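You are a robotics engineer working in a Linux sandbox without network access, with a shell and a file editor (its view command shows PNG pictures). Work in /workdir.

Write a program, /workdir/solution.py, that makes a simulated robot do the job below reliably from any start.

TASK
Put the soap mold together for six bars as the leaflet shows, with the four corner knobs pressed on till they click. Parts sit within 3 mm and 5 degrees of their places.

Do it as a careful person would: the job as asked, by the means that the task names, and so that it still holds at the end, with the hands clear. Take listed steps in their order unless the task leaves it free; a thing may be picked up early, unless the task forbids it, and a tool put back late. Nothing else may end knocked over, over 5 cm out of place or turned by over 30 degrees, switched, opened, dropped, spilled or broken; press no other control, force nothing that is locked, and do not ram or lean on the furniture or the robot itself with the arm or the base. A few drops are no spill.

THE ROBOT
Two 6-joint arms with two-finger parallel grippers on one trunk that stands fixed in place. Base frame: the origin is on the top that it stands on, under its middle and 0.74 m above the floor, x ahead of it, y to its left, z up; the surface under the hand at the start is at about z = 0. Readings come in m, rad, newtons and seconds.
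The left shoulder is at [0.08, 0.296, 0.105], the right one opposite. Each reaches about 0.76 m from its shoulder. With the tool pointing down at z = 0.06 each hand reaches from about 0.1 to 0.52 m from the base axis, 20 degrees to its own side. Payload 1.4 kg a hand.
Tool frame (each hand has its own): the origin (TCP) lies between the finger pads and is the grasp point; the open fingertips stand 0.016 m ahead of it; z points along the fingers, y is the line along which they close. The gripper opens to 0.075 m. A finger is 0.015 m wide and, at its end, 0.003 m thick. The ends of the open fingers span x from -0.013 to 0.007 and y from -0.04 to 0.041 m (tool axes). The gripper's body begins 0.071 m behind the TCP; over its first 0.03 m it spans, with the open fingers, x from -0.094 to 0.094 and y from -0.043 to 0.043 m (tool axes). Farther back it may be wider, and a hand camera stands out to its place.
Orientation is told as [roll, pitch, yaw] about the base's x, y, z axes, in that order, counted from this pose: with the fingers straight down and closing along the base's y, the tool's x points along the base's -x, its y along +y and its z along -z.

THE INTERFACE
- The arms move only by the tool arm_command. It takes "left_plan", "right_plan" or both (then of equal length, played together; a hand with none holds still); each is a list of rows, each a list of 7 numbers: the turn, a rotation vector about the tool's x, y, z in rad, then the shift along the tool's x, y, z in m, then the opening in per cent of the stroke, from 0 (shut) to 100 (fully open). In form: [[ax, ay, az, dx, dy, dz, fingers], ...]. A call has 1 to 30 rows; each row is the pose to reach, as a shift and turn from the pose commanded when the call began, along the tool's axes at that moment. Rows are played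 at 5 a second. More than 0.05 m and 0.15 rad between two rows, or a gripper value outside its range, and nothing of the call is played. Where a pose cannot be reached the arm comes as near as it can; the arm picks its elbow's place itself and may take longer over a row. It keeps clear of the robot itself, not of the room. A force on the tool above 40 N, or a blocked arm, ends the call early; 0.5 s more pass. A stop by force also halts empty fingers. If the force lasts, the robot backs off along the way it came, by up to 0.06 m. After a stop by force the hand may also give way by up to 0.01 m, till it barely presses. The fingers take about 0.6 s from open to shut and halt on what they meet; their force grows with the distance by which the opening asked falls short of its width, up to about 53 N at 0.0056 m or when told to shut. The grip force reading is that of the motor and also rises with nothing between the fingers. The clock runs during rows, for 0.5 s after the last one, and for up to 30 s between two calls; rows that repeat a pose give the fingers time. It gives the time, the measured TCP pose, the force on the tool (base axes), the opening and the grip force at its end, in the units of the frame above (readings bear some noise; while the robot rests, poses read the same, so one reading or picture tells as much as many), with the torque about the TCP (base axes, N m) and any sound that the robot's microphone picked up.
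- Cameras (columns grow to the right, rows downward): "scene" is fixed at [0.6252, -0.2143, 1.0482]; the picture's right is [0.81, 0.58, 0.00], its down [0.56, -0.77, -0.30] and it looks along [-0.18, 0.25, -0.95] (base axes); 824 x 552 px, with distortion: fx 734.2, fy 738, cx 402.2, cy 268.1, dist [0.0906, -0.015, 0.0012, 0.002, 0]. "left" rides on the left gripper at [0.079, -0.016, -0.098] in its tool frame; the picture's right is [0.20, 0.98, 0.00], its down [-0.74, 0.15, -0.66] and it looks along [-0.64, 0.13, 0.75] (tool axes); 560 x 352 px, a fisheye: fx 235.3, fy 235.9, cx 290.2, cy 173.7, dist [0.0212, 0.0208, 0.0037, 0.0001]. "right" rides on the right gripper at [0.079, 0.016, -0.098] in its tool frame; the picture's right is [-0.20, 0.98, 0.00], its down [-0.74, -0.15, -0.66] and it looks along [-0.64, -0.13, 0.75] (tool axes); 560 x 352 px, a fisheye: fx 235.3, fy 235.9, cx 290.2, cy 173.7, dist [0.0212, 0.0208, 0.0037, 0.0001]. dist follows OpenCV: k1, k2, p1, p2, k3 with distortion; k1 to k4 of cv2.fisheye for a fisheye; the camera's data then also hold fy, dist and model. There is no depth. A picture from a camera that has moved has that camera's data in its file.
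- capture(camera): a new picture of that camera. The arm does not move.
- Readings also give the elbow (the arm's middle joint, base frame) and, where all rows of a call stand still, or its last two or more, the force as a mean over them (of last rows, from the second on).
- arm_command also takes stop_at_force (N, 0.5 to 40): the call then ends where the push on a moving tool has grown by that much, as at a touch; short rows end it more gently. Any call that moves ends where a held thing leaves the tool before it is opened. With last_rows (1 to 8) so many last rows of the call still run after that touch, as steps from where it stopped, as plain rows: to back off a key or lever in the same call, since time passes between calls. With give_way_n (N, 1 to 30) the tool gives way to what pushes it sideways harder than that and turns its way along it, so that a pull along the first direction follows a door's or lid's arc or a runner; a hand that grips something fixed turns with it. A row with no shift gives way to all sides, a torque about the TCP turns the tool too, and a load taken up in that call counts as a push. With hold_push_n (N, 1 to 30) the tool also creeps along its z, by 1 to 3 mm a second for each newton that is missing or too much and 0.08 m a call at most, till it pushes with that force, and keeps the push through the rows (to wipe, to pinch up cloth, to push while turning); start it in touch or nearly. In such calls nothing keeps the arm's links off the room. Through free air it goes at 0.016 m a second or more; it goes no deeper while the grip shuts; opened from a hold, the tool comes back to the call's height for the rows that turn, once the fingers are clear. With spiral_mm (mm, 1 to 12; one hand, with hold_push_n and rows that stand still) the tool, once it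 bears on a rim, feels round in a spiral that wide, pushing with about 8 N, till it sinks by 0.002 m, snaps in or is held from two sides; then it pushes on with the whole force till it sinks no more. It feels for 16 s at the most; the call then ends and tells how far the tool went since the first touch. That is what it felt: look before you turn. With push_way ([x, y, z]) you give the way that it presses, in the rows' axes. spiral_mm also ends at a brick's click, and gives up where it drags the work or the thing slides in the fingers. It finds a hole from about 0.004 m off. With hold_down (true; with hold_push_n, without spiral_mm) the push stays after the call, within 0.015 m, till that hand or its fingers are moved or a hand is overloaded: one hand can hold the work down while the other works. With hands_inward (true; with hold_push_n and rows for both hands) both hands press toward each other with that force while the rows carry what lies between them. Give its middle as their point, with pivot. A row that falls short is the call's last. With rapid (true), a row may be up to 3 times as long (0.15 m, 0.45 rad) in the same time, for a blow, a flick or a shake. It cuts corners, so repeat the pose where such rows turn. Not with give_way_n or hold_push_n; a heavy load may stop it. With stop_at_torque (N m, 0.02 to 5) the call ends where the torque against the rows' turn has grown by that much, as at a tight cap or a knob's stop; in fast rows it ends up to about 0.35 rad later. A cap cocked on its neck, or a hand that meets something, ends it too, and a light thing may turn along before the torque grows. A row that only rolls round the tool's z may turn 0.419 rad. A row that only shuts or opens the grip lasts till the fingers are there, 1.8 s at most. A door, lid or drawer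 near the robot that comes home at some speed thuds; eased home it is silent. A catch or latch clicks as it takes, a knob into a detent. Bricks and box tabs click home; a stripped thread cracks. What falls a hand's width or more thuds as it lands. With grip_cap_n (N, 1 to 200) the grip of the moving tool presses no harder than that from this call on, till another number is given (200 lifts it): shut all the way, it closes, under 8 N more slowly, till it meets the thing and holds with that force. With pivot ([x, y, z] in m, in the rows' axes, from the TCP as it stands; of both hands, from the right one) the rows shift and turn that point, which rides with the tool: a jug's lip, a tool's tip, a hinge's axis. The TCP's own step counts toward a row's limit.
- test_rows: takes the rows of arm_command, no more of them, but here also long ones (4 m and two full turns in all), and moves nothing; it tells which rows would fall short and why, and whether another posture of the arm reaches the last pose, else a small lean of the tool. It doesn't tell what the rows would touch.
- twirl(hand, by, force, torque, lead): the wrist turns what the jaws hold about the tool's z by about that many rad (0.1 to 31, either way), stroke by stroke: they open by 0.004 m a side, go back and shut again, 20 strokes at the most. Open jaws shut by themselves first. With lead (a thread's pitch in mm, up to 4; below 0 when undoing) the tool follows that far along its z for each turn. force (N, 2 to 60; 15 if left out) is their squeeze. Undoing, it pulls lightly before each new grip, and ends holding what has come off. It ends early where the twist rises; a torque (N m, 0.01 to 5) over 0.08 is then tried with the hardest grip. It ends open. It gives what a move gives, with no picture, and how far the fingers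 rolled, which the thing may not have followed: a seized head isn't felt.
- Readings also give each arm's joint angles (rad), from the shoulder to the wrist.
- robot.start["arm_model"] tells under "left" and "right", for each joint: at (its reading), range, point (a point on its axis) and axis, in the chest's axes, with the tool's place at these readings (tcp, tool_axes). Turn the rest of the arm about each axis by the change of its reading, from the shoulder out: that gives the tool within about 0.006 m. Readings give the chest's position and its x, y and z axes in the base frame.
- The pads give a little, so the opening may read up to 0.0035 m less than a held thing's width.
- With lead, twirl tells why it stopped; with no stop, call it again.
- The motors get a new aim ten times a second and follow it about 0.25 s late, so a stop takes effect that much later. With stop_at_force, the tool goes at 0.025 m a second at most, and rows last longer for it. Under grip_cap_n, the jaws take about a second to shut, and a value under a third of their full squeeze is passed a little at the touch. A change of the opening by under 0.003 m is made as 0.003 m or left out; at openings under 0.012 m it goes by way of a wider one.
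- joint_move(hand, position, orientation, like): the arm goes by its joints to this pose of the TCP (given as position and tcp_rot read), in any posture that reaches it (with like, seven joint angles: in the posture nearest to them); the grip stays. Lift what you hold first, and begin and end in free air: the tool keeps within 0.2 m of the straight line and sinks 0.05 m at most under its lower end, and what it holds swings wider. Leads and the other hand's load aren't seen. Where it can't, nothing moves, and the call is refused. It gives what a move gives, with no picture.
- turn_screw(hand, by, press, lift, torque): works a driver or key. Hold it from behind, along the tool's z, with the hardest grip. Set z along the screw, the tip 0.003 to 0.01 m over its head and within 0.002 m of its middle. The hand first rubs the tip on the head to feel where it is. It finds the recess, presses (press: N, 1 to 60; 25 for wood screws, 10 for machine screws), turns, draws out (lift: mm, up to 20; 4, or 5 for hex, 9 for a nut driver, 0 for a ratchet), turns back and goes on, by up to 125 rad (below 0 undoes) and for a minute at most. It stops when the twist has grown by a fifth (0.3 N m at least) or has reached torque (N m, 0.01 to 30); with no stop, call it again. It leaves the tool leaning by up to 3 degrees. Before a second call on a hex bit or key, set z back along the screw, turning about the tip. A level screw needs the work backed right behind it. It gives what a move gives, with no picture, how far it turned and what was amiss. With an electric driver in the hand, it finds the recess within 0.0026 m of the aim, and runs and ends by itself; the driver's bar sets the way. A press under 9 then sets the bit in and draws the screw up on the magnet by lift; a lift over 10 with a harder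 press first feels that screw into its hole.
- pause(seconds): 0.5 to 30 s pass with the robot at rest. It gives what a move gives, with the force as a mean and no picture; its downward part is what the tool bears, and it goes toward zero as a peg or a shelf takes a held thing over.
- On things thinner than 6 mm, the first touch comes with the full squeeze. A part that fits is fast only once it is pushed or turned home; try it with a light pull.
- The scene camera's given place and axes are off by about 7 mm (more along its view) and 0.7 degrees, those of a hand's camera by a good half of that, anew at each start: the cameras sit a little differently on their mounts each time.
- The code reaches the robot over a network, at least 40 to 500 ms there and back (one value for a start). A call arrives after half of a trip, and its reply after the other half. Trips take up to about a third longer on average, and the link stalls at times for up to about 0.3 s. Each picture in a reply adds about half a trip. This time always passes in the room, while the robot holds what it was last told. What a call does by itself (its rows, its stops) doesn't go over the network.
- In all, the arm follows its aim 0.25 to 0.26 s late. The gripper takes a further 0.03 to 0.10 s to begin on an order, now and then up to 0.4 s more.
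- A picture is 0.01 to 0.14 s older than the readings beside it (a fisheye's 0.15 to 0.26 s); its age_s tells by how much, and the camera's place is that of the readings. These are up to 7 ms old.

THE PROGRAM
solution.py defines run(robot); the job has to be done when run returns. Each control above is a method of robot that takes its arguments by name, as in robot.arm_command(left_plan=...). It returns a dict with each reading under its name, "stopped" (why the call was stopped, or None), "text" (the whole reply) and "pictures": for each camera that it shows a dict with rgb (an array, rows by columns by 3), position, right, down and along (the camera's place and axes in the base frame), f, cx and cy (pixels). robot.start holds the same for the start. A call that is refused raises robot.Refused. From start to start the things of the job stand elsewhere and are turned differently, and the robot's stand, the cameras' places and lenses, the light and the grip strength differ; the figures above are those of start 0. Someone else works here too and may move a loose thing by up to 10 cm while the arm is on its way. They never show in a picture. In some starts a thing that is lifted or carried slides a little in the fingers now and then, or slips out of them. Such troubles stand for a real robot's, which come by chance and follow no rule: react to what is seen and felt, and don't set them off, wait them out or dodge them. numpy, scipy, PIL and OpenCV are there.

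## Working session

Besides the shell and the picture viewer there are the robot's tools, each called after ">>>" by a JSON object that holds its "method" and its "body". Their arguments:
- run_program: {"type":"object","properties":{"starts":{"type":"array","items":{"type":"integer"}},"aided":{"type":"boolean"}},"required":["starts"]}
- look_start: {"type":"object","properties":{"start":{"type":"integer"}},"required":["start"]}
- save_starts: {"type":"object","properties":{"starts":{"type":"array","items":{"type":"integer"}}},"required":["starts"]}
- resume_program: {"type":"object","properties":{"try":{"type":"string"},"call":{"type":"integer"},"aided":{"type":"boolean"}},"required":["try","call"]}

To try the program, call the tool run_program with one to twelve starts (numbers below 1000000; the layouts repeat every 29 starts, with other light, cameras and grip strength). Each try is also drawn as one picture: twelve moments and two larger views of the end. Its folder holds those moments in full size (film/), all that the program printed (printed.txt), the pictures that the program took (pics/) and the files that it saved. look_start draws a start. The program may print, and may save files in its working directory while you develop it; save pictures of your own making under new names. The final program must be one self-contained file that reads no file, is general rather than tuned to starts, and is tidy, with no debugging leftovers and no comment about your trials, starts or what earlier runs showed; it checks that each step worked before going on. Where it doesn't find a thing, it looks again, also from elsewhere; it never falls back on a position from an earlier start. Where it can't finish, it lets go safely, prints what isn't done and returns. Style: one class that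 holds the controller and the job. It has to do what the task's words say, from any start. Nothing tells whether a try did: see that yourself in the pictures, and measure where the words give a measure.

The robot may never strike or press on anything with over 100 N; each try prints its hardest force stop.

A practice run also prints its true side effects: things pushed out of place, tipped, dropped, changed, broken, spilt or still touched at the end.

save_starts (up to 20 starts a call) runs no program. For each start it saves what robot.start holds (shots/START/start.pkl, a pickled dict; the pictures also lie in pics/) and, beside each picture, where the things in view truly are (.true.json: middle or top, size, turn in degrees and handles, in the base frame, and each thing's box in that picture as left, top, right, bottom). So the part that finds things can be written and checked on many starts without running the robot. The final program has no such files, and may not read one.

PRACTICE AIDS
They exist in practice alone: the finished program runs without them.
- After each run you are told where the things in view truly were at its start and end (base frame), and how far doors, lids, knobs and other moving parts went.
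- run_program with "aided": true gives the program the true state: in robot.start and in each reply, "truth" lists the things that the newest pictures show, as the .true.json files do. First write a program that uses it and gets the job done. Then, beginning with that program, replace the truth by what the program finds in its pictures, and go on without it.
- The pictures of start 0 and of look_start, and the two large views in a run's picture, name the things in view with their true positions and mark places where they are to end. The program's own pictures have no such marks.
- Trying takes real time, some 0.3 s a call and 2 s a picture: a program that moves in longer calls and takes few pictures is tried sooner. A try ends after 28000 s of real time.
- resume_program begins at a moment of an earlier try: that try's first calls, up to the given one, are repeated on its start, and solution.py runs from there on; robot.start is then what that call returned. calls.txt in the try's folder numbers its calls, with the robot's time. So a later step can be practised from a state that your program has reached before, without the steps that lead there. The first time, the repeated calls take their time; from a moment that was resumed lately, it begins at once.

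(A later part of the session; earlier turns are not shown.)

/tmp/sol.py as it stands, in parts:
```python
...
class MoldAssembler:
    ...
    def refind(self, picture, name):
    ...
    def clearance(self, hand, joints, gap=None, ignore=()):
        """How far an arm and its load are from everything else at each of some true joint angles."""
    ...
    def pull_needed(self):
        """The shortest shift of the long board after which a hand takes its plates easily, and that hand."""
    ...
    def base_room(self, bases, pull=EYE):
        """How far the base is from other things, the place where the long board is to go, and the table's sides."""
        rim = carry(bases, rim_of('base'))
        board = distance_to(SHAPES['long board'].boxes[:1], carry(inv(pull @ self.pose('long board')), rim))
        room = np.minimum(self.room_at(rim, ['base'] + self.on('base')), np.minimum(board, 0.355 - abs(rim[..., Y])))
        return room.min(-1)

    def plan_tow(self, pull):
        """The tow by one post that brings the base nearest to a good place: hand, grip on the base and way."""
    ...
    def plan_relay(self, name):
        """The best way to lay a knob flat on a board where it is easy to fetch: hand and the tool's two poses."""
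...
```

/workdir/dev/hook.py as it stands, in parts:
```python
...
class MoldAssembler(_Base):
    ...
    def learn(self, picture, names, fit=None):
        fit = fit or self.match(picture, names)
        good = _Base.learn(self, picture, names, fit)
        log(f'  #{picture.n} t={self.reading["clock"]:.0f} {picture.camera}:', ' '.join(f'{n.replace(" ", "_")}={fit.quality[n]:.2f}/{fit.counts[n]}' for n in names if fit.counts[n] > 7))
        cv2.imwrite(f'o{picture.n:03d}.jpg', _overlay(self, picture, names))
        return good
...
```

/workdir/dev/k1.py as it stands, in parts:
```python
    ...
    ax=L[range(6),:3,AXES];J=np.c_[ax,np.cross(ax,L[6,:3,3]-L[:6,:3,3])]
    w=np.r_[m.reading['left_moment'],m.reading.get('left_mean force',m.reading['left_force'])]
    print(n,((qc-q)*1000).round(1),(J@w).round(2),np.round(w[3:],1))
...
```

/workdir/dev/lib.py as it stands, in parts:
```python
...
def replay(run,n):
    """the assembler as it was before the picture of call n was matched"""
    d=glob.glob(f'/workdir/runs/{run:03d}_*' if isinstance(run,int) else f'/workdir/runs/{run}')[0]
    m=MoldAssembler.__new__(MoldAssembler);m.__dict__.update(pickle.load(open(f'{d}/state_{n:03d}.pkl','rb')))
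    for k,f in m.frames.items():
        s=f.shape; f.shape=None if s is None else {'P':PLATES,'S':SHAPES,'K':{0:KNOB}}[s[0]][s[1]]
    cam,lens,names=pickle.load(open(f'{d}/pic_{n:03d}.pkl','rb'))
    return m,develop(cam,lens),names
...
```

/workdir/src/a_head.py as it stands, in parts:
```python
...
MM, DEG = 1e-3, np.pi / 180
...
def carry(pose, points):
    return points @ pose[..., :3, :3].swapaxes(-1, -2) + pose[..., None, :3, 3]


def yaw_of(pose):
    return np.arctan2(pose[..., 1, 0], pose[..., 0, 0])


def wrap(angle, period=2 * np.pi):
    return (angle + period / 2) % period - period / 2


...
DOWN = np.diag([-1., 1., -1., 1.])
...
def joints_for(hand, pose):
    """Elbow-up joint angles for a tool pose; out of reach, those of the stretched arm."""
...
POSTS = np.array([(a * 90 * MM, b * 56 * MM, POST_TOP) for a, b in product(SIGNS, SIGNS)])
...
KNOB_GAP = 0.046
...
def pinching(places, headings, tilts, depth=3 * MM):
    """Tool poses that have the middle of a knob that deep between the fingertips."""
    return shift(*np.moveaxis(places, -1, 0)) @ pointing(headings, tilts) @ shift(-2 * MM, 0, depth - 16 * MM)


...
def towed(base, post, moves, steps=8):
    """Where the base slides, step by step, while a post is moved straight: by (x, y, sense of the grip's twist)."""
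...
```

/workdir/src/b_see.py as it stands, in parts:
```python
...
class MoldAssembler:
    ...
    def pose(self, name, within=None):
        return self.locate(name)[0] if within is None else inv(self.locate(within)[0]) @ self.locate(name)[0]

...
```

```bash
cd /workdir && cut -c1-220 runs/013_start13/log.txt | head -230
```

```text
  #3 t=4 left camera: left_fingers=0.96/159
  #6 t=8 right camera: right_fingers=0.94/153
> survey #6 t=8 []
  #7 t=8 scene: base=0.79/419
  #7 t=8 scene: long_board=0.85/304 long_wall_0=0.91/102 long_wall_1=0.95/99 long_divider_2=0.91/108
  #7 t=8 scene: short_board=0.74/400 short_wall_0=0.80/71 short_wall_1=0.95/75 cross_divider_2=0.79/84 cross_divider_3=0.89/82
  #7 t=8 scene: leaflet=0.93/181
> bring_base #7 t=8 []
> reach_for #7 t=8 ['right', 'base', 0.05, 0.05]
  #9 t=24 right camera: base=0.64/627 long_board=0.67/169 short_board=0.79/151 short_wall_1=0.79/57 cross_divider_2=0.66/69 cross_divider_3=0.73/65
  #11 t=27 right camera: base=0.65/688
> close_on #13 t=30 ['right', 'base', 0.024]
   tow plan [ 0.414 -0.147] 49.989795268169495 from [0.47 0.  ] 73.67537417825918
  #20 t=46 scene: base=0.83/443
     base [ 0.406 -0.155  0.   ] 53.6
     long board [ 0.742  0.086 -0.   ] 9.0
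     short board [0.218 0.086 0.   ] -0.0
     leaflet [ 0.493  0.341 -0.   ] 0.2
     bias left [0. 0. 0. 0. 0. 0.]
     bias right [-0.4 -1.9  2.7 -0.1  1.5  1.9]
> fit_knob #20 t=46 []
> survey #20 t=46 []
  #21 t=46 scene: base=0.83/443
  #21 t=46 scene: long_board=0.75/381
  #21 t=46 scene: short_board=0.75/393 short_wall_0=0.83/72 short_wall_1=0.96/74 cross_divider_2=0.79/84 cross_divider_3=0.89/82
  #21 t=46 scene: leaflet=0.95/181
> inspect #21 t=46 ['knob 0']
  #23 t=53 right camera: base=0.67/395 long_board=0.70/53 short_board=0.69/298 short_wall_1=0.83/99 cross_divider_2=0.91/116 cross_divider_3=0.75/105
     rests 0/8:3 88/15:2 88/15:4 88/15:-0 88/15:8 88/15:6 88/15:-3 0/19:7 88/25:3 88/25:8 88/25:2 88/25:3 88/25:5 88/25:-2 32/15:23
  #23 t=53 right camera: knob_0=0.79/113
   knob plan knob 0 -1 None [ 0.343 -0.014  0.014] [ 0.584 -0.001  0.811]
> lay_flat #23 t=53 ['knob 0']
  #25 t=60 right camera: knob_0=0.78/116
> reach_for #25 t=60 ['right', 'knob 0', 0.046]
  #27 t=61 right camera: knob_0=0.83/114 base=0.67/432 long_board=0.85/27 short_board=0.66/138 cross_divider_3=0.81/131
  #29 t=64 right camera: knob_0=0.79/120
> close_on #33 t=70 ['right', 'knob 0', 0.029]
> fit_knob #40 t=85 []
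> survey #40 t=85 []
  #42 t=89 scene: base=0.83/443
  #42 t=89 scene: long_board=0.75/381
  #42 t=89 scene: short_board=0.75/398 short_wall_0=0.84/72 short_wall_1=0.96/74 cross_divider_2=0.78/84 cross_divider_3=0.88/82
  #42 t=89 scene: leaflet=0.96/183
> inspect #42 t=89 ['knob 1']
  #44 t=96 right camera: base=0.64/328 long_board=0.72/131 short_board=0.64/294 short_wall_0=0.74/100 short_wall_1=0.82/87 cross_divider_2=0.72/36 cross_divider_3=0.77/103
     rests 0/18:22 88/25:2 88/25:7 88/25:7 88/25:3 88/25:1 88/25:1
  #44 t=96 right camera: knob_1=0.84/93
     face 0.97 46.42155 [-0.4  -0.49  0.77]
   knob plan knob 1 0.25 right [0.245 0.031 0.018] [0.001 0.001 1.   ]
> reach_for #44 t=96 ['right', 'knob 1', 0.046]
  #46 t=99 right camera: knob_1=0.86/90 base=0.64/323 long_board=0.72/139 short_board=0.67/300 short_wall_0=0.79/100 short_wall_1=0.83/90 cross_divider_2=0.79/40 cross_divider_3=0.70/110
  #48 t=101 right camera: knob_1=0.87/98
> close_on #50 t=105 ['right', 'knob 1', 0.029]
     slip gain 3.9
  #54 t=114 right camera: base=0.79/493 knob_1=0.79/93
  #57 t=118 right camera: base=0.79/547 knob_1=0.81/93
   aligned [-0.3 -0.1  0.2  0.7 -0.6 12.3]
   down 0 [-0.  -0.2 -0.2  0.4 -0.6  8. ]
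   down 0 [-0.  -0.2 -0.2  0.5 -0.6  8. ]
  #64 t=131 right camera: base=0.79/592 knob_1=0.80/93
   down 1 [ 0.2 -0.3  0.1  0.   0.1  7.8]
  #67 t=140 right camera: base=0.80/588 knob_1=0.81/93
   down 2 [ 0.5  0.2 -0.  -1.   1.7  7.6]
  #70 t=148 right camera: base=0.77/593 knob_1=0.79/93
   down 3 [-0.1 -0.4  0.1  2.2  2.7  1.6]
> press #70 t=148 ['right', 'knob 1']
   press 4 [ 0.1 -0.4  0.2  1.8  3.2 -2.4] [2.6, 0.4, 4.7] []
   press 8 [ 0.2 -0.4  0.1  2.   2.6 -2.9] [-0.3, -0.7, 4.4] []
   press 12 [ 0.1  0.   0.1  1.5  2.9 -3.5] [0.1, -0.8, 9.2] []
   press 16 [ 0.1 -0.   0.1  1.3  2.7 -3.9] [0.2, 0.2, 13.3] []
   #75 arm_command None ['heard: snap']
   press 20 [ 0.  -0.1  0.   1.1  2.6 -5.1] [0.0, 0.2, 17.2] []
   press 24 [-0.   0.3 -0.1  1.3  2.  -5.9] [0.0, 0.2, 20.9] []
   press 28 [-0.5  0.5 -0.1  0.1  0.2 -7.7] [-0.6, -1.3, 22.1] []
   press 32 [ -1.    0.8  -0.1  -0.6  -0.6 -11.4] [0.2, 0.3, 24.3] []
  #80 t=164 right camera: base=0.78/605 knob_1=0.82/83
   pressed [ 0.7 -0.2 -0.3  2.7  3.1 -3.1]
  #83 t=168 right camera: knob_1=0.86/125 base=0.78/461
   end [ 0.2  0.1  0.   0.6  0.8 -1.8]
> fit_knob #83 t=168 []
> survey #83 t=168 []
  #85 t=172 scene: base=0.84/403
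  #85 t=172 scene: long_board=0.75/381
  #85 t=172 scene: short_board=0.75/397 short_wall_0=0.81/72 short_wall_1=0.96/74 cross_divider_2=0.80/84 cross_divider_3=0.88/82
  #85 t=172 scene: leaflet=0.96/183
> inspect #85 t=172 ['knob 3']
  #87 t=180 right camera: long_board=0.79/34 short_board=0.68/245 short_wall_0=0.85/36 short_wall_1=0.92/65 cross_divider_2=0.75/108 cross_divider_3=0.69/80
     rests 0/8:-0 88/15:17 88/15:-3 88/15:-9 88/15:1 88/15:-10 88/15:14 32/15:1
  #87 t=180 right camera: knob_3=0.72/109
   knob plan knob 3 -1 None [0.09  0.078 0.014] [ 0.975 -0.224 -0.006]
> lay_flat #87 t=180 ['knob 3']
  #89 t=186 right camera: knob_3=0.87/122
     face 0.18 20.68442 [-0.43 -0.12  0.9 ]
  #93 t=203 right camera: knob_3=0.77/127
     face 1.0 33.641453 [0.72 0.1  0.68]
> reach_for #93 t=203 ['right', 'knob 3', 0.046]
  #95 t=204 right camera: knob_3=0.74/118 short_board=0.68/190 short_wall_0=0.87/87 short_wall_1=0.91/24
  #97 t=207 right camera: knob_3=0.78/139
> close_on #100 t=211 ['right', 'knob 3', 0.029]
> fit_knob #107 t=226 []
> survey #107 t=226 []
  #109 t=230 scene: base=0.84/403
  #109 t=230 scene: long_board=0.75/381
  #109 t=230 scene: short_board=0.75/397 short_wall_0=0.81/72 short_wall_1=0.96/74 cross_divider_2=0.80/84 cross_divider_3=0.89/82
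  #109 t=230 scene: leaflet=0.97/184
> inspect #109 t=230 ['knob 2']
  #111 t=237 right camera: base=0.66/367 long_board=0.73/107 short_board=0.66/310 short_wall_0=0.72/81 short_wall_1=0.79/72 cross_divider_3=0.74/60
     rests 0/18:23 88/25:0 88/25:9 88/25:8 88/25:1 88/25:0 88/25:4
  #111 t=237 right camera: knob_2=0.86/93
     face 1.0 47.125183 [-0.39 -0.49  0.78]
   knob plan knob 2 0.25 right [ 0.251 -0.005  0.018] [0.001 0.001 1.   ]
> reach_for #111 t=237 ['right', 'knob 2', 0.046]
  #113 t=240 right camera: knob_2=0.87/91 base=0.66/362 long_board=0.72/111 short_board=0.71/310 short_wall_0=0.77/85 short_wall_1=0.76/72 cross_divider_3=0.79/71
  #115 t=242 right camera: knob_2=0.89/96
> close_on #117 t=245 ['right', 'knob 2', 0.029]
     slip gain 7.7
  #121 t=252 right camera: base=0.69/508 knob_2=0.85/89
  #124 t=256 right camera: base=0.70/520 knob_2=0.85/90
   aligned [-0.2 -0.1  0.  -0.2 -0.8 13.3]
   down 0 [ 0.7 -0.4 -0.2  1.5  2.1  5.4]
   down 0 [ 0.8 -0.4 -0.   0.8  2.3  2.2]
> press #128 t=262 ['right', 'knob 2']
   press 4 [ 0.6 -0.3 -0.   0.8  2.4 -0.2] [2.4, 1.1, 4.9] []
   press 8 [ 0.3 -0.3 -0.   0.4  2.2 -0.8] [3.6, 0.2, 9.1] []
   #131 arm_command None ['heard: snap']
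   press 12 [ 0.2 -0.1 -0.   1.   1.9 -2.3] [2.6, 3.2, 7.5] []
   press 16 [ 0.  -0.  -0.   0.4  0.6 -2.9] [1.5, 1.5, 12.5] []
   press 20 [-0.1 -0.1  0.  -0.1  0.6 -3.3] [0.9, 1.8, 17.3] []
   press 24 [-0.5 -0.  -0.1 -0.2 -0.6 -4.6] [1.2, 1.8, 20.2] []
   press 28 [-1.1  0.3  0.1 -1.7 -1.5 -8.1] [0.9, 0.7, 21.8] []
   press 32 [-1.3  0.4  0.  -1.2 -2.  -8.4] [1.0, 1.6, 26.7] []
     slip gain 5.2
  #138 t=276 right camera: base=0.66/504 knob_2=0.86/84
   pressed [-2.6  1.3 -0.1  1.8  2.2 -1.5]
  #141 t=281 right camera: knob_2=0.83/135 base=0.70/489
   end [-0.   0.   0.   0.6  1.  -1.3]
> fit_knob #141 t=281 []
> survey #141 t=281 []
  #143 t=284 scene: base=0.83/365
  #143 t=284 scene: long_board=0.75/381
  #143 t=284 scene: short_board=0.74/399 short_wall_0=0.81/72 short_wall_1=0.96/75 cross_divider_2=0.81/84 cross_divider_3=0.88/82
  #143 t=284 scene: leaflet=0.97/184
> inspect #143 t=284 ['knob 3']
  #145 t=290 right camera: base=0.66/376 long_board=0.82/29 short_board=0.62/334 short_wall_0=0.69/61 short_wall_1=0.82/103 cross_divider_2=0.76/113 cross_divider_3=0.78/60
     rests 0/19:23 88/25:2 88/25:6 88/25:7 88/25:-0 88/25:1 88/25:2
  #145 t=290 right camera: knob_3=0.85/93
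     face 1.03 53.122276 [-0.52 -0.38  0.77]
   knob plan knob 3 0.23 right [0.308 0.004 0.018] [0.001 0.001 1.   ]
> reach_for #145 t=290 ['right', 'knob 3', 0.046]
  #147 t=293 right camera: knob_3=0.86/91 base=0.67/372 long_board=0.86/32 short_board=0.61/328 short_wall_0=0.71/67 short_wall_1=0.83/102 cross_divider_2=0.79/113 cross_divider_3=0.77/74
  #149 t=296 right camera: knob_3=0.88/97
> close_on #151 t=299 ['right', 'knob 3', 0.029]
     slip gain 7.3
  #155 t=307 right camera: base=0.77/367 knob_3=0.83/92
  #158 t=310 right camera: base=0.78/400 knob_3=0.82/91
   aligned [ 0.2 -0.1  0.  -0.7  0.4 15. ]
   down 0 [ 0.4 -0.3 -0.1  1.8  0.8  8. ]
   down 0 [ 0.5 -0.4 -0.1  2.4  1.   4.3]
> press #162 t=317 ['right', 'knob 3']
   press 4 [ 0.3 -0.2 -0.1  0.7  0.9  0.6] [-0.7, -0.1, 3.9] []
   press 8 [ 0.2 -0.1  0.2  0.2  1.3 -0.2] [-0.1, 0.7, 7.1] []
   press 12 [ 0.1  0.1  0.1  0.6  0.5 -1.4] [0.6, -0.2, 10.2] []
   press 16 [ 0.   0.1  0.   0.1  0.5 -2.1] [0.1, -0.2, 15.1] []
   #167 arm_command None ['heard: snap']
   press 20 [-0.2  0.4  0.1 -0.1  0.2 -3.8] [1.7, 0.7, 17.7] []
   press 24 [-0.5  0.8  0.1 -2.2 -0.4 -5.4] [0.6, -0.9, 21.1] []
   press 28 [-0.8  1.   0.1 -2.8 -1.1 -7.3] [1.9, 0.7, 25.6] []
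   press 32 [ -1.1   1.3   0.1  -3.   -1.8 -11.4] [0.7, 0.7, 26.3] []
     slip gain 6.5
  #172 t=331 right camera: base=0.79/403 knob_3=0.85/90
   pressed [-1.2  2.6 -0.1  1.1  0.5  0.4]
  #175 t=336 right camera: knob_3=0.86/128 base=0.76/322
   end [ 0.6 -0.2  0.   0.8  0.4 -0.7]
> fit_knob #175 t=336 []
> survey #175 t=336 []
  #177 t=341 scene: base=0.83/334
  #177 t=341 scene: long_board=0.75/381
  #177 t=341 scene: short_board=0.76/399 short_wall_0=0.80/71 short_wall_1=0.95/75 cross_divider_2=0.79/84 cross_divider_3=0.87/82
  #177 t=341 scene: leaflet=0.97/184
> inspect #177 t=341 ['knob 0']
   #178 arm_command None ['right hand out of reach, approached as far as the arm can: row 27 (row 27: the arm would meet the other arm; short by 0.007 m and 0.017 rad)']
   #179 arm_command None ['right hand out of reach, approached as far as the arm can: row 1 (row 1: the arm would meet the other arm; short by 0.018 m and 0.052 rad)']
  #180 t=350 right camera: short_board=0.67/257 short_wall_0=0.80/108 short_wall_1=0.85/111 cross_divider_2=0.79/125 cross_divider_3=0.85/115
     rests 0/18:7 88/25:3 88/25:3 88/25:3 88/25:2 88/25:2 88/25:2 32/15:4
  #180 t=350 right camera: knob_0=0.80/31
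     face 0.94 44.35062 [ 0.53 -0.57  0.62]
   knob plan knob 0 0.19 right [0.117 0.181 0.018] [-0.  0.  1.]
> reach_for #180 t=350 ['right', 'knob 0', 0.046]
  #182 t=356 right camera: knob_0=0.89/34 short_board=0.71/229 short_wall_0=0.83/102 short_wall_1=0.89/107 cross_divider_2=0.72/117 cross_divider_3=0.83/106
  #184 t=358 right camera: knob_0=0.84/12
> close_on #188 t=364 ['right', 'knob 0', 0.029]
Traceback (most recent call last):
  File "solution.py", line 1603, in run
    m.run()
    ~~~~~^^
  File "solution.py", line 1618, in _only_knobs
    self.fit_knob()
    ~~~~~~~~~~~~~^^
  File "solution.py", line 1590, in g
    r = f(self, *a, **k)
  File "solution.py", line 1426, in fit_knob
    self.take(hand, name, inv(self.pose(name)) @ tool, KNOB_GAP, 2 * KNOB_RADIUS)
    ~~~~~~~~~^^^^^^^^^^^^^^^^^^^^^^^^^^^^^^^^^^^^^^^^^^^^^^^^^^^^^^^^^^^^^^^^^^^^
  File "solution.py", line 1258, in take
    self.close_on(hand, part, width)
    ~~~~~~~~~~~~~^^^^^^^^^^^^^^^^^^^
  File "solution.py", line 1590, in g
    r = f(self, *a, **k)
  File "solution.py", line 1195, in close_on
    raise RuntimeError(f'the {hand} hand has not got hold of the {name}')
RuntimeError: the right hand has not got hold of the knob 0

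rss 315 calls 192 clock 365.3 cpu 44.002441665
```

```bash
cd /workdir && for s in 2 9; do echo == $s; grep -v "scene:\|press \|^  File\|^    [a-z~^]" runs/013_start$s/log.txt | cut -c1-200 | tail -42; done; ls runs/013_start13 | head -50; ls runs/013_start13/pics | tail -5
```

```text
== 2
> inspect #23 t=50 ['knob 3']
  #25 t=56 left camera: base=0.73/381 short_board=0.77/247 cross_divider_2=0.83/57 cross_divider_3=0.82/92
     rests 0/18:24 88/25:8 88/25:11 88/25:9 88/25:2 88/25:-3 88/25:1
  #25 t=56 left camera: knob_3=0.82/106
     face 0.96 59.02353 [-0.51 -0.28  0.81]
   knob plan knob 3 0.25 left [0.298 0.377 0.018] [ 0.001 -0.     1.   ]
> reach_for #25 t=56 ['left', 'knob 3', 0.046]
  #27 t=59 left camera: knob_3=0.83/100 base=0.73/378 short_board=0.76/239 cross_divider_2=0.84/59 cross_divider_3=0.83/89
  #29 t=61 left camera: knob_3=0.85/110
> close_on #31 t=64 ['left', 'knob 3', 0.029]
     slip gain 4.8
  #35 t=70 left camera: base=0.79/355 knob_3=0.86/92
  #38 t=73 left camera: base=0.78/382 knob_3=0.86/92
   aligned [ 0.1  0.1 -0.2 -0.6  0.  12.8]
   down 0 [ 0.3 -0.6 -0.   1.5  1.3  5. ]
   down 0 [ 0.3 -0.7 -0.   1.9  1.1  3.4]
   #46 arm_command None ['heard: snap']
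     slip gain 4.9
  #52 t=92 left camera: base=0.77/404 knob_3=0.86/87
   pressed [-1.3  2.   0.3  2.   1.  -1.4]
  #55 t=95 left camera: knob_3=0.81/126 base=0.78/311
   end [ 0.3 -0.4  0.   0.8  0.4 -1.7]
> fit_knob #55 t=95 []
> survey #55 t=95 []
> inspect #57 t=101 ['knob 2']
  #59 t=106 left camera: base=0.72/361 short_board=0.76/303 short_wall_0=0.59/34 short_wall_1=0.89/28 cross_divider_2=0.94/30 cross_divider_3=0.87/104
     rests 0/8:2 88/15:2 88/15:7 88/15:11 88/15:-1 88/15:2 88/15:6 0/18:8 88/25:-1 88/25:10 88/25:5 88/25:-0 88/25:4 88/25:5 32/15:28
  #59 t=106 left camera: knob_2=0.83/124
     face 0.99 48.59866 [-0.25 -0.54  0.8 ]
   knob plan knob 2 -1 None [0.343 0.357 0.014] [-0.013 -0.56   0.828]
> lay_flat #59 t=106 ['knob 2']
  #62 t=117 left camera: knob_2=0.87/116
     face 1.0 48.491455 [-0.89 -0.09  0.45]
> reach_for #62 t=117 ['left', 'knob 2', 0.046]
  #64 t=119 left camera: knob_2=0.83/115 base=0.71/174 short_board=0.76/206 cross_divider_2=0.83/164 cross_divider_3=0.85/158
  #66 t=121 left camera: knob_2=0.85/122
> close_on #70 t=126 ['left', 'knob 2', 0.029]
Traceback (most recent call last):
RuntimeError: the left hand has not got hold of the knob 2

rss 339 calls 74 clock 127.6 cpu 22.796207754
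== 9
     bias right [ 1.4 -0.1 -0.2 -0.9  1.7  2.4]
> fit_knob #20 t=43 []
> survey #20 t=43 []
> inspect #21 t=43 ['knob 0']
  #23 t=51 right camera: base=0.78/189 long_board=0.71/153 short_board=0.72/231 short_wall_0=0.81/62 short_wall_1=0.90/56
     rests 0/18:32 88/25:2 88/25:3 88/25:15 88/25:9 88/25:-0 88/25:-4
  #23 t=51 right camera: knob_0=0.85/132
     face 0.95 45.285934 [-0.25 -0.55  0.8 ]
   knob plan knob 0 0.25 right [ 0.126 -0.001  0.018] [-0.001 -0.001  1.   ]
> reach_for #23 t=51 ['right', 'knob 0', 0.046]
  #25 t=54 right camera: knob_0=0.86/95 base=0.79/192 long_board=0.69/155 short_board=0.73/239 short_wall_0=0.82/63 short_wall_1=0.87/54
  #27 t=56 right camera: knob_0=0.88/101
> close_on #29 t=58 ['right', 'knob 0', 0.029]
  #33 t=67 right camera: base=0.79/517 knob_0=0.83/99
  #36 t=70 right camera: base=0.78/541 knob_0=0.85/100
   aligned [ 0.1 -0.1  0.1  0.5  0.2 13.1]
   down 0 [ 0.6 -0.3  0.2  0.5  2.1  5.3]
   down 0 [ 0.6 -0.3  0.2  0.9  2.1  1.9]
   #45 arm_command None ['heard: snap']
  #50 t=87 right camera: base=0.77/554 knob_0=0.82/95
   pressed [ 0.6 -0.4  0.2  1.2  2.7 -2.6]
  #53 t=91 right camera: knob_0=0.88/130 base=0.80/398
   end [-0.4  0.4  0.   0.5  0.9 -1.5]
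> fit_knob #53 t=91 []
> survey #53 t=91 []
> inspect #55 t=95 ['knob 2']
  #57 t=102 right camera: long_board=0.76/83 short_board=0.76/327 short_wall_1=0.94/31 cross_divider_2=0.86/78 cross_divider_3=0.77/79
     rests 0/8:-1 88/15:12 88/15:4 88/15:0 88/15:5 88/15:-1 88/15:-3 32/15:-3
  #57 t=102 right camera: knob_2=0.59/108
   knob plan knob 2 -1 None [0.093 0.051 0.015] [0.996 0.09  0.006]
> lay_flat #57 t=102 ['knob 2']
  #59 t=109 right camera: knob_2=0.86/134
     face 0.6 22.036968 [-0.65 -0.11  0.76]
   #62 arm_command None ["left hand out of reach, approached as far as the arm can: row 25 (row 25: the arm would meet the robot's body; short by 0.006 m and 0.017 rad)"]
  look failed ('knob 2',)
Traceback (most recent call last):
RuntimeError: the knob 2 is not where it was expected

rss 317 calls 67 clock 126.0 cpu 22.260388011
calls.txt
fail_left.jpg
fail_right.jpg
fail_scene.jpg
film
film.png
log.txt
o003.jpg
o006.jpg
o007.jpg
o009.jpg
o011.jpg
o020.jpg
o021.jpg
o023.jpg
o025.jpg
o027.jpg
o029.jpg
o042.jpg
o044.jpg
o046.jpg
o048.jpg
o054.jpg
o057.jpg
o064.jpg
o067.jpg
o070.jpg
o080.jpg
o083.jpg
o085.jpg
o087.jpg
o089.jpg
o093.jpg
o095.jpg
o097.jpg
o109.jpg
o111.jpg
o113.jpg
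o115.jpg
o121.jpg
o124.jpg
o138.jpg
o141.jpg
o143.jpg
o145.jpg
o147.jpg
o149.jpg
o155.jpg
o158.jpg
o172.jpg
224_scene.png
225_left.json
225_left.png
226_right.json
226_right.png
```

```bash
cd /workdir && for s in 0 4; do echo == $s; grep -v "^  File\|^    [a-z~^]" runs/013_start$s/log.txt | cut -c1-200 | tail -60; done
```

```text
== 0
  #3 t=3 left camera: left_fingers=0.97/161
  #6 t=7 right camera: right_fingers=0.95/161
> survey #6 t=7 []
  #7 t=7 scene: base=0.86/406
  #7 t=7 scene: long_board=0.85/351 long_wall_0=0.94/117 long_wall_1=0.93/118 long_divider_2=0.93/135
  #7 t=7 scene: short_board=0.83/327 short_wall_0=0.92/65 short_wall_1=0.93/64 cross_divider_2=0.88/74 cross_divider_3=0.93/74
  #7 t=7 scene: leaflet=0.90/197
> bring_base #7 t=7 []
> reach_for #7 t=7 ['left', 'base', 0.05, 0.05]
  #9 t=23 left camera: base=0.79/548 long_board=0.77/109 long_wall_0=0.93/98 long_wall_1=0.93/66 short_board=0.84/106 cross_divider_3=0.86/71
  #11 t=26 left camera: base=0.81/582
> close_on #13 t=28 ['left', 'base', 0.024]
   tow plan [ 0.427 -0.138] 143.08884577138812 from [0.544 0.002] 84.27620965742787
  #20 t=47 scene: base=0.83/408
> reach_for #20 t=47 ['right', 'base', 0.05, 0.05]
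  #22 t=55 right camera: base=0.74/418 long_board=0.77/162 long_wall_0=0.75/66 long_wall_1=0.81/75 long_divider_2=0.76/77
  #24 t=57 right camera: base=0.77/491
> close_on #26 t=60 ['right', 'base', 0.024]
   tow plan [ 0.431 -0.183] 149.0976092017523 from [ 0.407 -0.075] 164.71189064142422
  #33 t=77 scene: base=0.88/423
     base [ 0.427 -0.16   0.   ] 144.4
     long board [0.783 0.096 0.   ] 1.8
     short board [0.231 0.094 0.   ] -4.8
     leaflet [ 0.501  0.355 -0.   ] -0.1
     bias left [ 0.5 -0.8  0.9 -1.9  0.2  3.1]
     bias right [-0.2  1.4 -2.3  1.7  0.   1.9]
> bring_board #33 t=77 []
> reach_for #33 t=77 ['left', 'long divider 2', 0.04, 0.035]
  #36 t=88 left camera: long_divider_2=0.77/130 long_board=0.74/239 long_wall_0=0.86/138 long_wall_1=0.88/120
  #38 t=90 left camera: long_divider_2=0.70/120 long_board=0.80/325 long_wall_0=0.90/135 long_wall_1=0.87/123
> close_on #42 t=94 ['left', 'long divider 2', 0.004]
  #51 t=114 scene: long_board=0.84/350 long_wall_0=0.87/115 long_wall_1=0.89/119 long_divider_2=0.33/135
> reach_for #51 t=114 ['left', 'long divider 2', 0.04, 0.035]
  look failed ('long divider 2',)
Traceback (most recent call last):
RuntimeError: the long divider 2 is not where it was expected

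rss 334 calls 57 clock 128.5 cpu 24.839657395
== 4
  #3 t=4 left camera: left_fingers=0.96/166
  #6 t=8 right camera: right_fingers=0.96/170
> survey #6 t=8 []
  #7 t=8 scene: base=0.85/422
  #7 t=8 scene: long_board=0.79/316 long_wall_0=0.92/111 long_wall_1=0.91/110 long_divider_2=0.90/123
  #7 t=8 scene: short_board=0.80/340 short_wall_0=0.92/64 short_wall_1=0.94/62 cross_divider_2=0.91/69 cross_divider_3=0.88/67
  #7 t=8 scene: leaflet=0.94/146
> bring_base #7 t=8 []
> reach_for #7 t=8 ['right', 'base', 0.05, 0.05]
  #9 t=23 right camera: base=0.76/715 long_board=0.80/154 long_wall_0=0.82/57 long_wall_1=0.86/36 long_divider_2=0.77/80
  #11 t=26 right camera: base=0.79/823
> close_on #13 t=29 ['right', 'base', 0.024]
   tow plan [ 0.423 -0.178] 101.78219661272973 from [0.544 0.014] 70.85979308868986
  #21 t=46 scene: base=0.88/376
     base [ 0.377 -0.185  0.   ] 124.8
     long board [ 0.782  0.092 -0.   ] -0.4
     short board [ 0.229  0.096 -0.   ] -0.3
     leaflet [0.463 0.331 0.   ] -2.8
     bias left [0. 0. 0. 0. 0. 0.]
     bias right [ 0.3 -0.6  0.6 -1.3  0.4  1.7]
> bring_board #21 t=46 []
> reach_for #21 t=46 ['left', 'long divider 2', 0.04, 0.035]
  #23 t=56 left camera: long_divider_2=0.76/146 long_board=0.71/200 long_wall_0=0.89/142 long_wall_1=0.94/135
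  #25 t=58 left camera: long_divider_2=0.65/124 long_board=0.79/367 long_wall_0=0.92/134 long_wall_1=0.86/121
> close_on #29 t=63 ['left', 'long divider 2', 0.004]
  #38 t=84 scene: long_board=0.77/317 long_wall_0=0.86/110 long_wall_1=0.89/109 long_divider_2=0.37/123
> reach_for #38 t=84 ['left', 'long divider 2', 0.04, 0.035]
  look failed ('long divider 2',)
Traceback (most recent call last):
RuntimeError: the long divider 2 is not where it was expected

rss 331 calls 44 clock 97.9 cpu 21.614673305
```

```bash
cd /workdir && python3 dev/mont.py 2 0.6 runs/013_start13/o180.jpg runs/013_start13/o182.jpg runs/013_start13/o184.jpg runs/013_start13/fail_right.jpg runs/013_start2/o066.jpg runs/013_start2/fail_left.jpg && cp dev/m.png dev/m1.png; python3 dev/mont.py 2 0.6 runs/013_start9/o057.jpg runs/013_start9/o059.jpg runs/013_start9/fail_left.jpg runs/013_start9/fail_right.jpg; cp dev/m.png dev/m2.png
```

```text
(no output)
```

View /workdir/dev/m1.png

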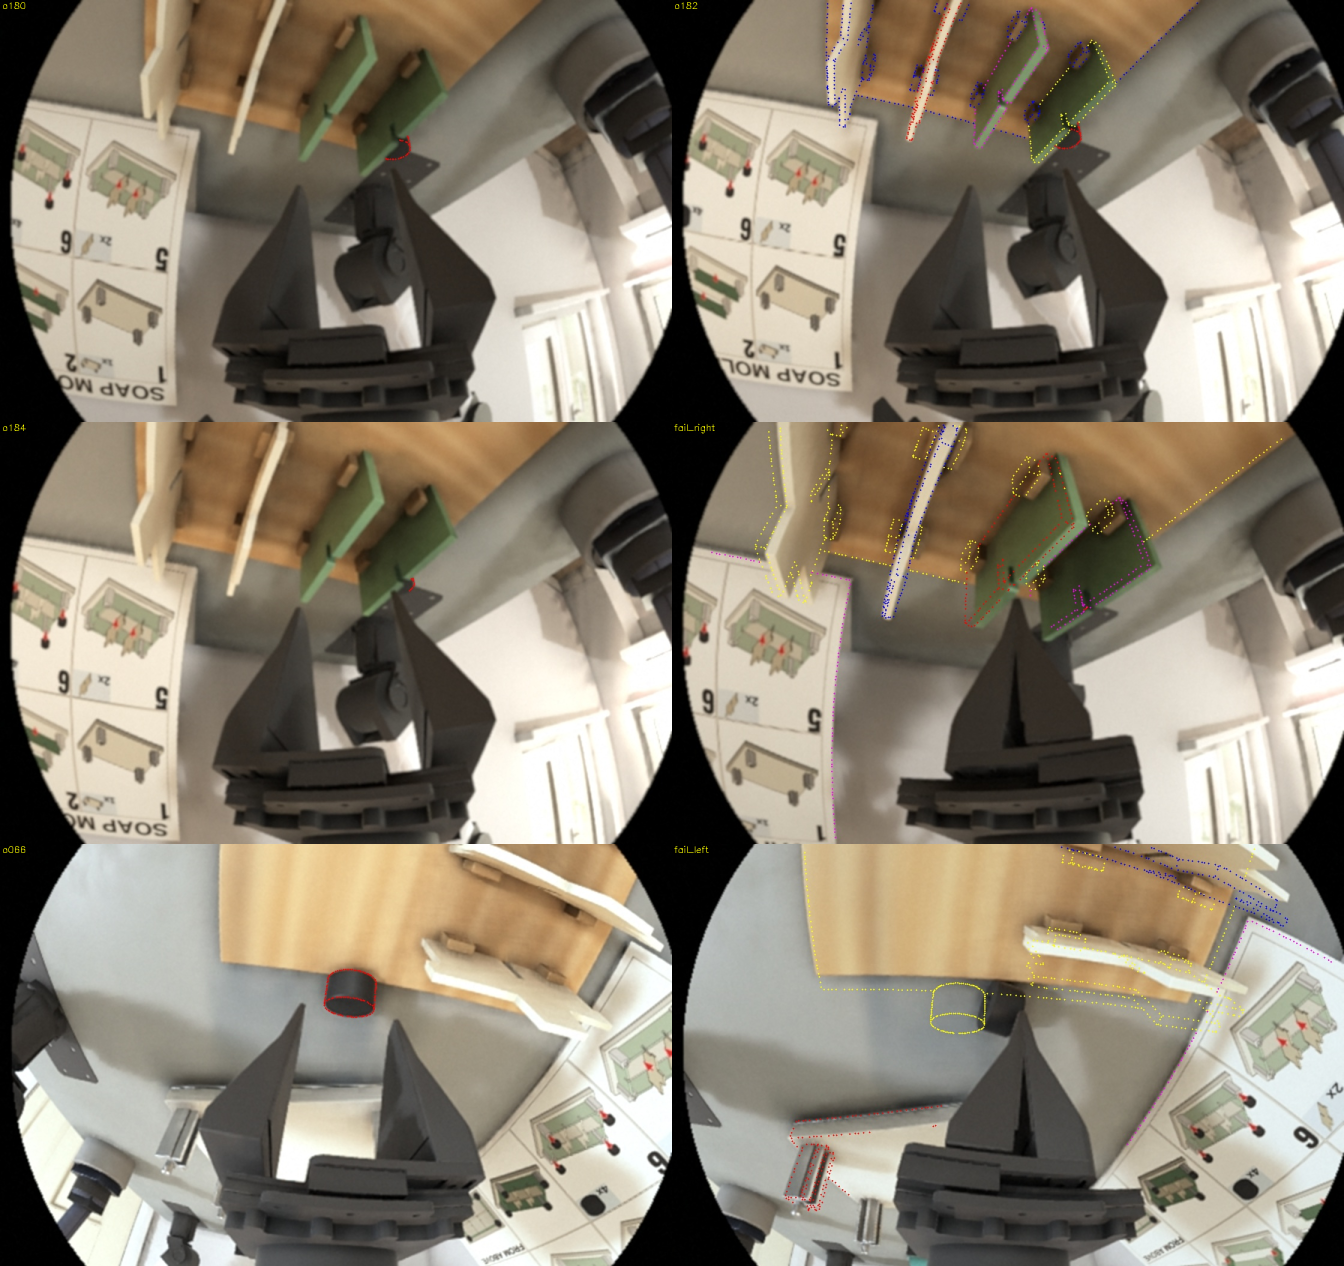

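View /workdir/dev/m2.png

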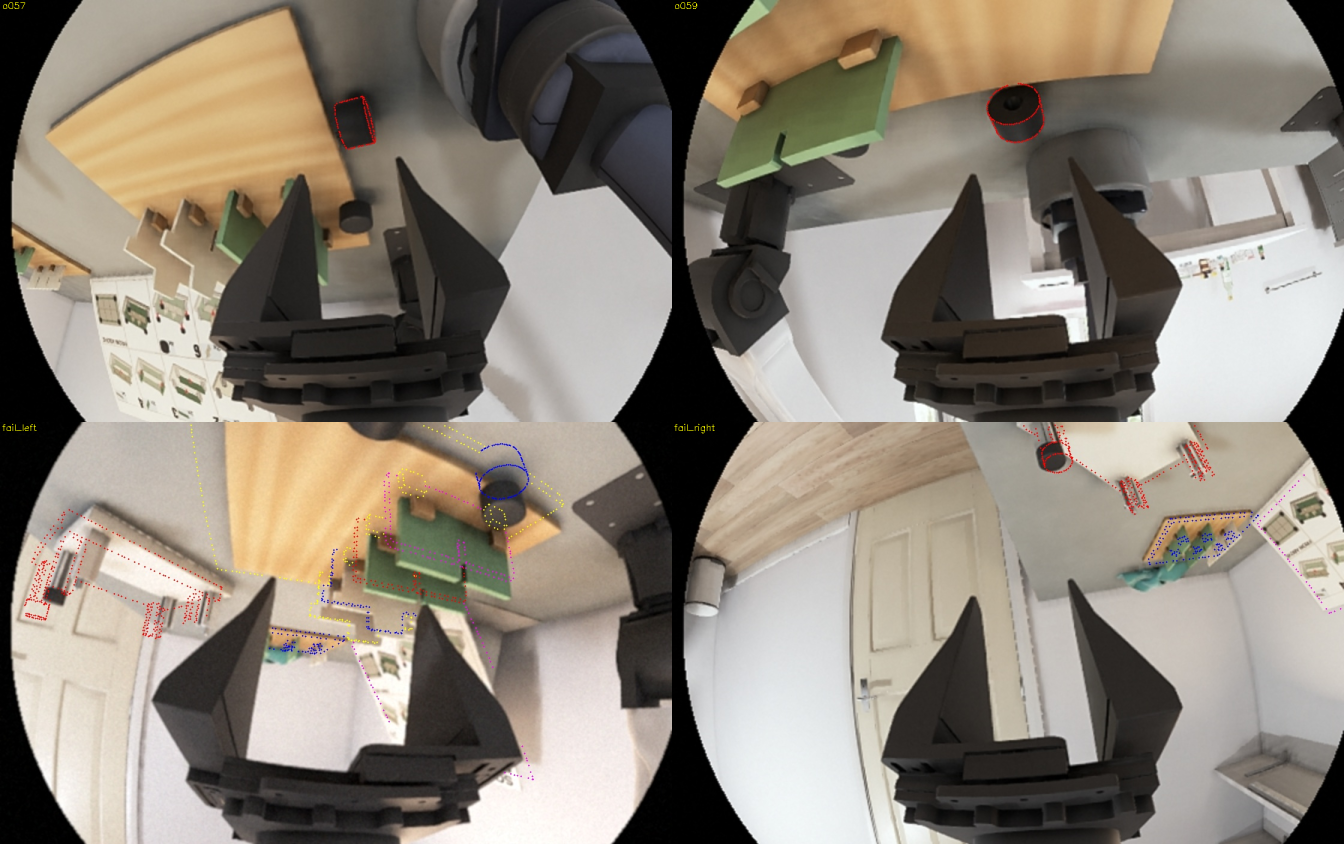

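View /workdir/runs/013_start0/film.png

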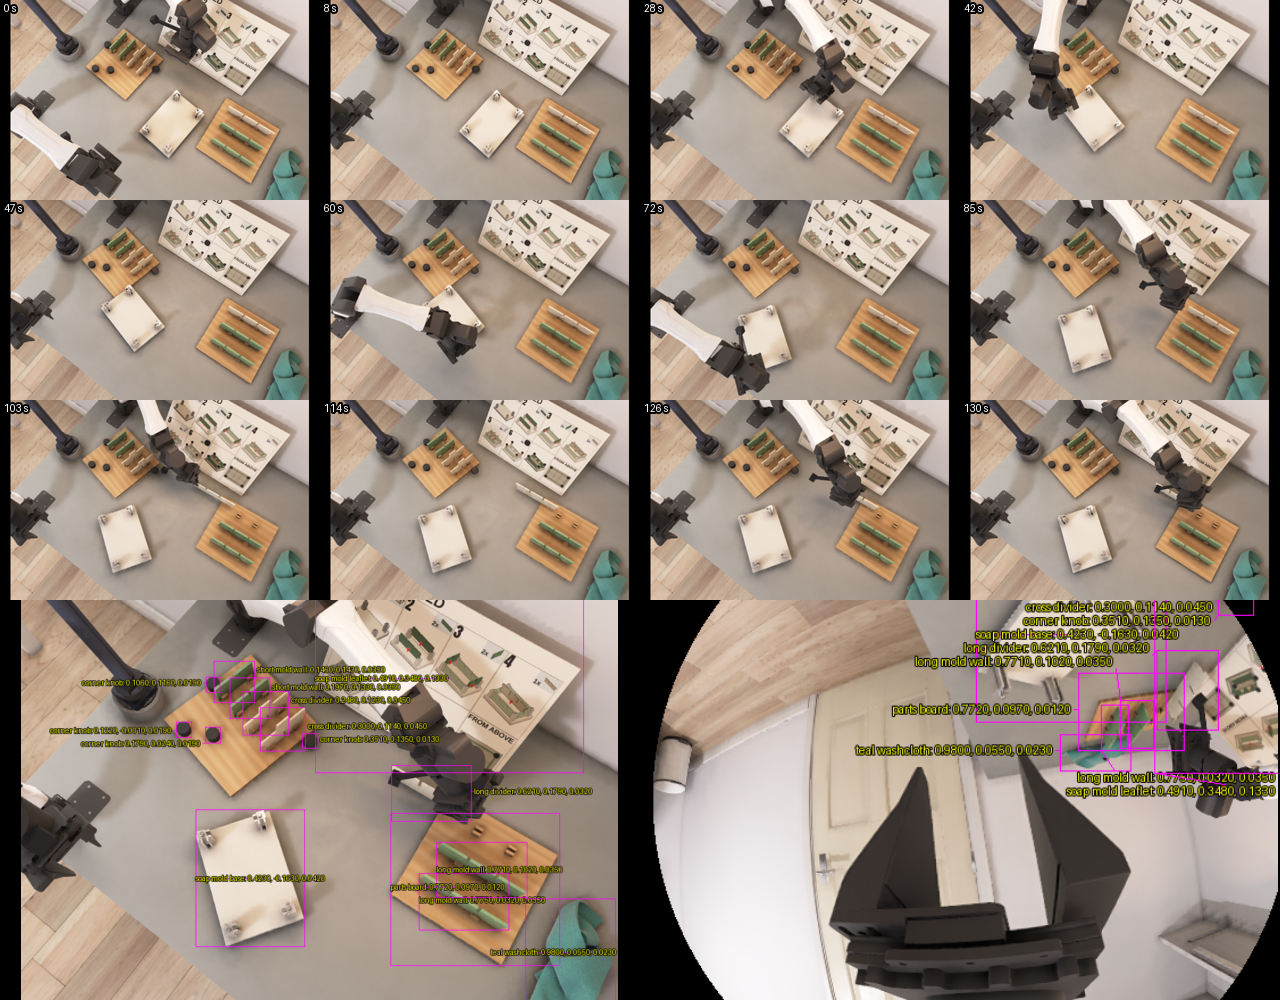

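```bash
cd /workdir && cat dev/lib.py | head -70; sed -n 60,76p runs/013_start2/calls.txt | cut -c1-300; ls runs/013_start2/pics | tail -12
```

```text
import sys,os,glob,pickle,json,time,cv2,numpy as np
sys.path.insert(0,'/workdir/dev')
np.set_printoptions(precision=3,suppress=True,linewidth=170)
src=''.join(open(f).read() for f in sorted(glob.glob('/workdir/src/[a-e]_*.py')))
open('/tmp/sol.py','w').write(src)
exec(compile(src,'/tmp/sol.py','exec'))
from mont import mont
class Fake:
    def __init__(s,n): s.start=pickle.load(open(f'/workdir/shots/{n}/start.pkl','rb'));s.true=json.load(open(f'/workdir/shots/{n}/pics/000_scene.true.json'))['things']
    def capture(s,camera): return {'pictures':s.start['pictures']}
def overlay(m,pic,names,s=2):
    im=cv2.resize(np.uint8(pic.rgb[:,:,::-1]),None,fx=s,fy=s,interpolation=cv2.INTER_CUBIC)
    for k,n in enumerate(names):
        p,st=m.outline(pic,n)
        if len(p):
            for u in m.imaged(pic,n,p,st).pixels: cv2.circle(im,(int((u[0]+.5)*s),int((u[1]+.5)*s)),1 if s>1.5 else 0,[(0,0,255),(255,0,0),(0,255,255),(255,0,255)][k%4],-1)
    return im
def replay(run,n):
    """the assembler as it was before the picture of call n was matched"""
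    d=glob.glob(f'/workdir/runs/{run:03d}_*' if isinstance(run,int) else f'/workdir/runs/{run}')[0]
    m=MoldAssembler.__new__(MoldAssembler);m.__dict__.update(pickle.load(open(f'{d}/state_{n:03d}.pkl','rb')))
    for k,f in m.frames.items():
        s=f.shape; f.shape=None if s is None else {'P':PLATES,'S':SHAPES,'K':{0:KNOB}}[s[0]][s[1]]
    cam,lens,names=pickle.load(open(f'{d}/pic_{n:03d}.pkl','rb'))
    return m,develop(cam,lens),names
def relcov(m,a,b,pt):
    (A,ta),(B,tb)=m.locate(a),m.locate(b);t=ta-tb;p=carry(A,np.array([pt]))[0]
    J=B[:3,:3].T@(t[3:]+np.cross(t[:3].T,p).T);return np.sqrt(np.diag(J@m.cov@J.T))
def log(*a): print(*a)
60 115.4 s arm_command
61 117.4 s arm_command
62 117.4 s capture
63 119.0 s arm_command
64 119.0 s capture
65 121.0 s arm_command
66 121.1 s capture
67 122.9 s arm_command
68 124.1 s arm_command
69 125.1 s arm_command
70 126.0 s arm_command
71 127.6 s arm_command
72 127.7 s capture
73 127.8 s capture
74 128.0 s capture
077_left.json
077_left.png
079_left.json
079_left.png
081_left.json
081_left.png
088_scene.json
088_scene.png
089_left.json
089_left.png
090_right.json
090_right.png
```

```bash
cd /workdir && export OMP_NUM_THREADS=1 OPENBLAS_NUM_THREADS=1; cat > dev/r3.py <<'E'
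from lib import *
m,pic,names=replay('013_start2',66)
m.learn(pic,names)
K=m.pose('knob 2');T=m.pose('left');B=m.pose('short board')
print('knob',K[:3,3],K[:3,2],'in board',m.pose('knob 2','short board')[:3,3])
print('tool',T, np.arccos(-T[2,2])/DEG, m.joints['left'])
hand,tool,end=m.plan_relay('knob 2')
print(hand,tool,np.arccos(-tool[2,2])/DEG)
m2,pic2,_=replay('013_start2',64)
print(m.reading['left_force'])
for d in (0,):
    tl=pinching(K[:3,3],yaw_of(T@DOWN),np.arctan2(-T[2,0],-T[2,2]),7*MM)
    print(tl)
    tips=np.array([(x,y,16) for x in(-0.3,7.5) for y in(-23,23)])*MM
    print(carry(inv(B)@tl,tips)/MM)
    print(m.clearance('left',joints_for('left',tl),KNOB_GAP,['knob 2']))
E
python3 dev/r3.py; cat runs/013_start2/pics/089_left.json | head -30; python3 dev/mont.py 2 1 runs/013_start2/o062.jpg runs/013_start2/o064.jpg; ls runs/013_start2/film
```

```text
knob [0.343 0.357 0.014] [ 0.004 -0.596  0.803] in board [ 0.124 -0.04   0.014]
tool [[ 0.02   1.    -0.003  0.342]
 [ 1.    -0.02   0.009  0.356]
 [ 0.008 -0.004 -1.     0.057]
 [ 0.     0.     0.     1.   ]] 0.5263083028129275 [0.023 0.078 2.024 0.999 0.012 1.645]
left [[-0.007  1.     0.     0.343]
 [ 1.     0.007  0.     0.355]
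 [ 0.     0.    -1.     0.023]
 [ 0.     0.     0.     1.   ]] 0.0
[-1.1, 0.9, 0.0]
[[ 0.02   1.     0.     0.343]
 [ 1.    -0.02   0.008  0.355]
 [ 0.008  0.    -1.     0.023]
 [ 0.     0.     0.     1.   ]]
[[125.336 -62.942   7.089]
 [126.733 -16.963   7.058]
 [117.54  -62.705   7.162]
 [118.937 -16.726   7.131]]
0.0007856183947383862
{"position": [0.3565, 0.4267, 0.1431], "right": [0.9727, 0.1369, 0.1871], "down": [-0.0122, -0.7755, 0.6312], "along": [0.2315, -0.6163, -0.7528], "f": 235.3, "cx": 290.2, "cy": 173.7, "fy": 235.9, "dist": [0.0212, 0.0208, 0.0037, 0.0001], "model": "fisheye", "age_s": 0.178}00_0s.png
01_9s.png
02_31s.png
03_48s.png
04_51s.png
05_63s.png
06_76s.png
07_87s.png
08_101s.png
09_107s.png
10_123s.png
11_128s.png
```

```bash
cd /workdir && export OMP_NUM_THREADS=1 OPENBLAS_NUM_THREADS=1; grep -H -A6 "tow plan" runs/01[0-3]*/log.txt | grep "tow plan\|  base \[" | cut -c1-170; cat > dev/r4.py <<'E'
from lib import *
for run,n,nend in (('013_start0',9,20),('013_start0',22,33),('013_start4',9,21),('013_start13',9,20),('013_start9',9,20)):
    m,pic,names=replay(run,n)
    pull,_=m.pull_needed()
    hand,grip,leads,end=m.plan_tow(pull)
    B=m.pose('base')
    post=POSTS[norm(POSTS[:,:2]-grip[:2,3],axis=1).argmin()]
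    m2,pic2,_=replay(run,nend); m2.refind(pic2,'base'); A=m2.pose('base')
    p0,p1,p2=(carry(T,post[None])[0,:2] for T in (B,end,A))
    tw=wrap(yaw_of(leads[-1])-yaw_of(end))/DEG
    free=towed(B,post,np.r_[p1-p0,0][None])[0,-1]
    print(run,hand,'post',post[:2],'move',p1-p0,'postmiss',p2-p1,'twist',round(tw),'dyaw free/plan/actual',*(round(wrap(yaw_of(T)-yaw_of(B))/DEG,1) for T in(free,end,A)),'room',m.base_room(towed(B,post,np.r_[p1-p0,np.sign(round(tw))][None])[0]).round(3), 'tilt',round(np.arccos(-grip[2,2])/DEG))
E
python3 dev/r4.py
```

```text
runs/013_start0/log.txt:   tow plan [ 0.427 -0.138] 143.08884577138812 from [0.544 0.002] 84.27620965742787
runs/013_start0/log.txt:   tow plan [ 0.431 -0.183] 149.0976092017523 from [ 0.407 -0.075] 164.71189064142422
runs/013_start0/log.txt-     base [ 0.427 -0.16   0.   ] 144.4
runs/013_start13/log.txt:   tow plan [ 0.414 -0.147] 49.989795268169495 from [0.47 0.  ] 73.67537417825918
runs/013_start13/log.txt-     base [ 0.406 -0.155  0.   ] 53.6
runs/013_start2/log.txt:   tow plan [0.326 0.183] -169.6103756755522 from [0.314 0.215] 178.4944583896149
runs/013_start2/log.txt-     base [0.322 0.188 0.   ] -167.2
runs/013_start4/log.txt:   tow plan [ 0.423 -0.178] 101.78219661272973 from [0.544 0.014] 70.85979308868986
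runs/013_start4/log.txt-     base [ 0.377 -0.185  0.   ] 124.8
runs/013_start9/log.txt:   tow plan [ 0.398 -0.144] 38.836688909117285 from [0.494 0.011] 68.45135053697581
runs/013_start9/log.txt-     base [ 0.383 -0.15  -0.   ] 40.3
013_start0 left post [0.09  0.056] move [-0.175 -0.225] postmiss [-0.018  0.025] twist 0 dyaw free/plan/actual 58.8 58.8 80.3 room [0.061 0.075 0.067 0.047 0.027 0.035 0.037 0.031] tilt 35
013_start0 right post [-0.09   0.056] move [ 0.    -0.125] postmiss [-0.011  0.019] twist 0 dyaw free/plan/actual -15.6 -15.6 -20.3 room [-0.002 -0.002 -0.001  0.006  0.014  0.025  0.036  0.048] tilt 20
013_start4 right post [-0.09   0.056] move [-0.075 -0.225] postmiss [-0.004 -0.013] twist 22 dyaw free/plan/actual 19.6 30.9 54.0 room [0.039 0.063 0.063 0.051 0.041 0.021 0.029 0.054] tilt 30
013_start13 right post [-0.09  -0.056] move [-0.1  -0.15] postmiss [-0.001 -0.009] twist 0 dyaw free/plan/actual -23.7 -23.7 -20.1 room [0.027 0.027 0.026 0.029 0.031 0.036 0.043 0.049] tilt 30
013_start9 right post [-0.09  -0.056] move [-0.15 -0.15] postmiss [-0.012 -0.008] twist 0 dyaw free/plan/actual -29.6 -29.6 -28.1 room [0.05  0.046 0.042 0.042 0.043 0.047 0.054 0.061] tilt 35
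```

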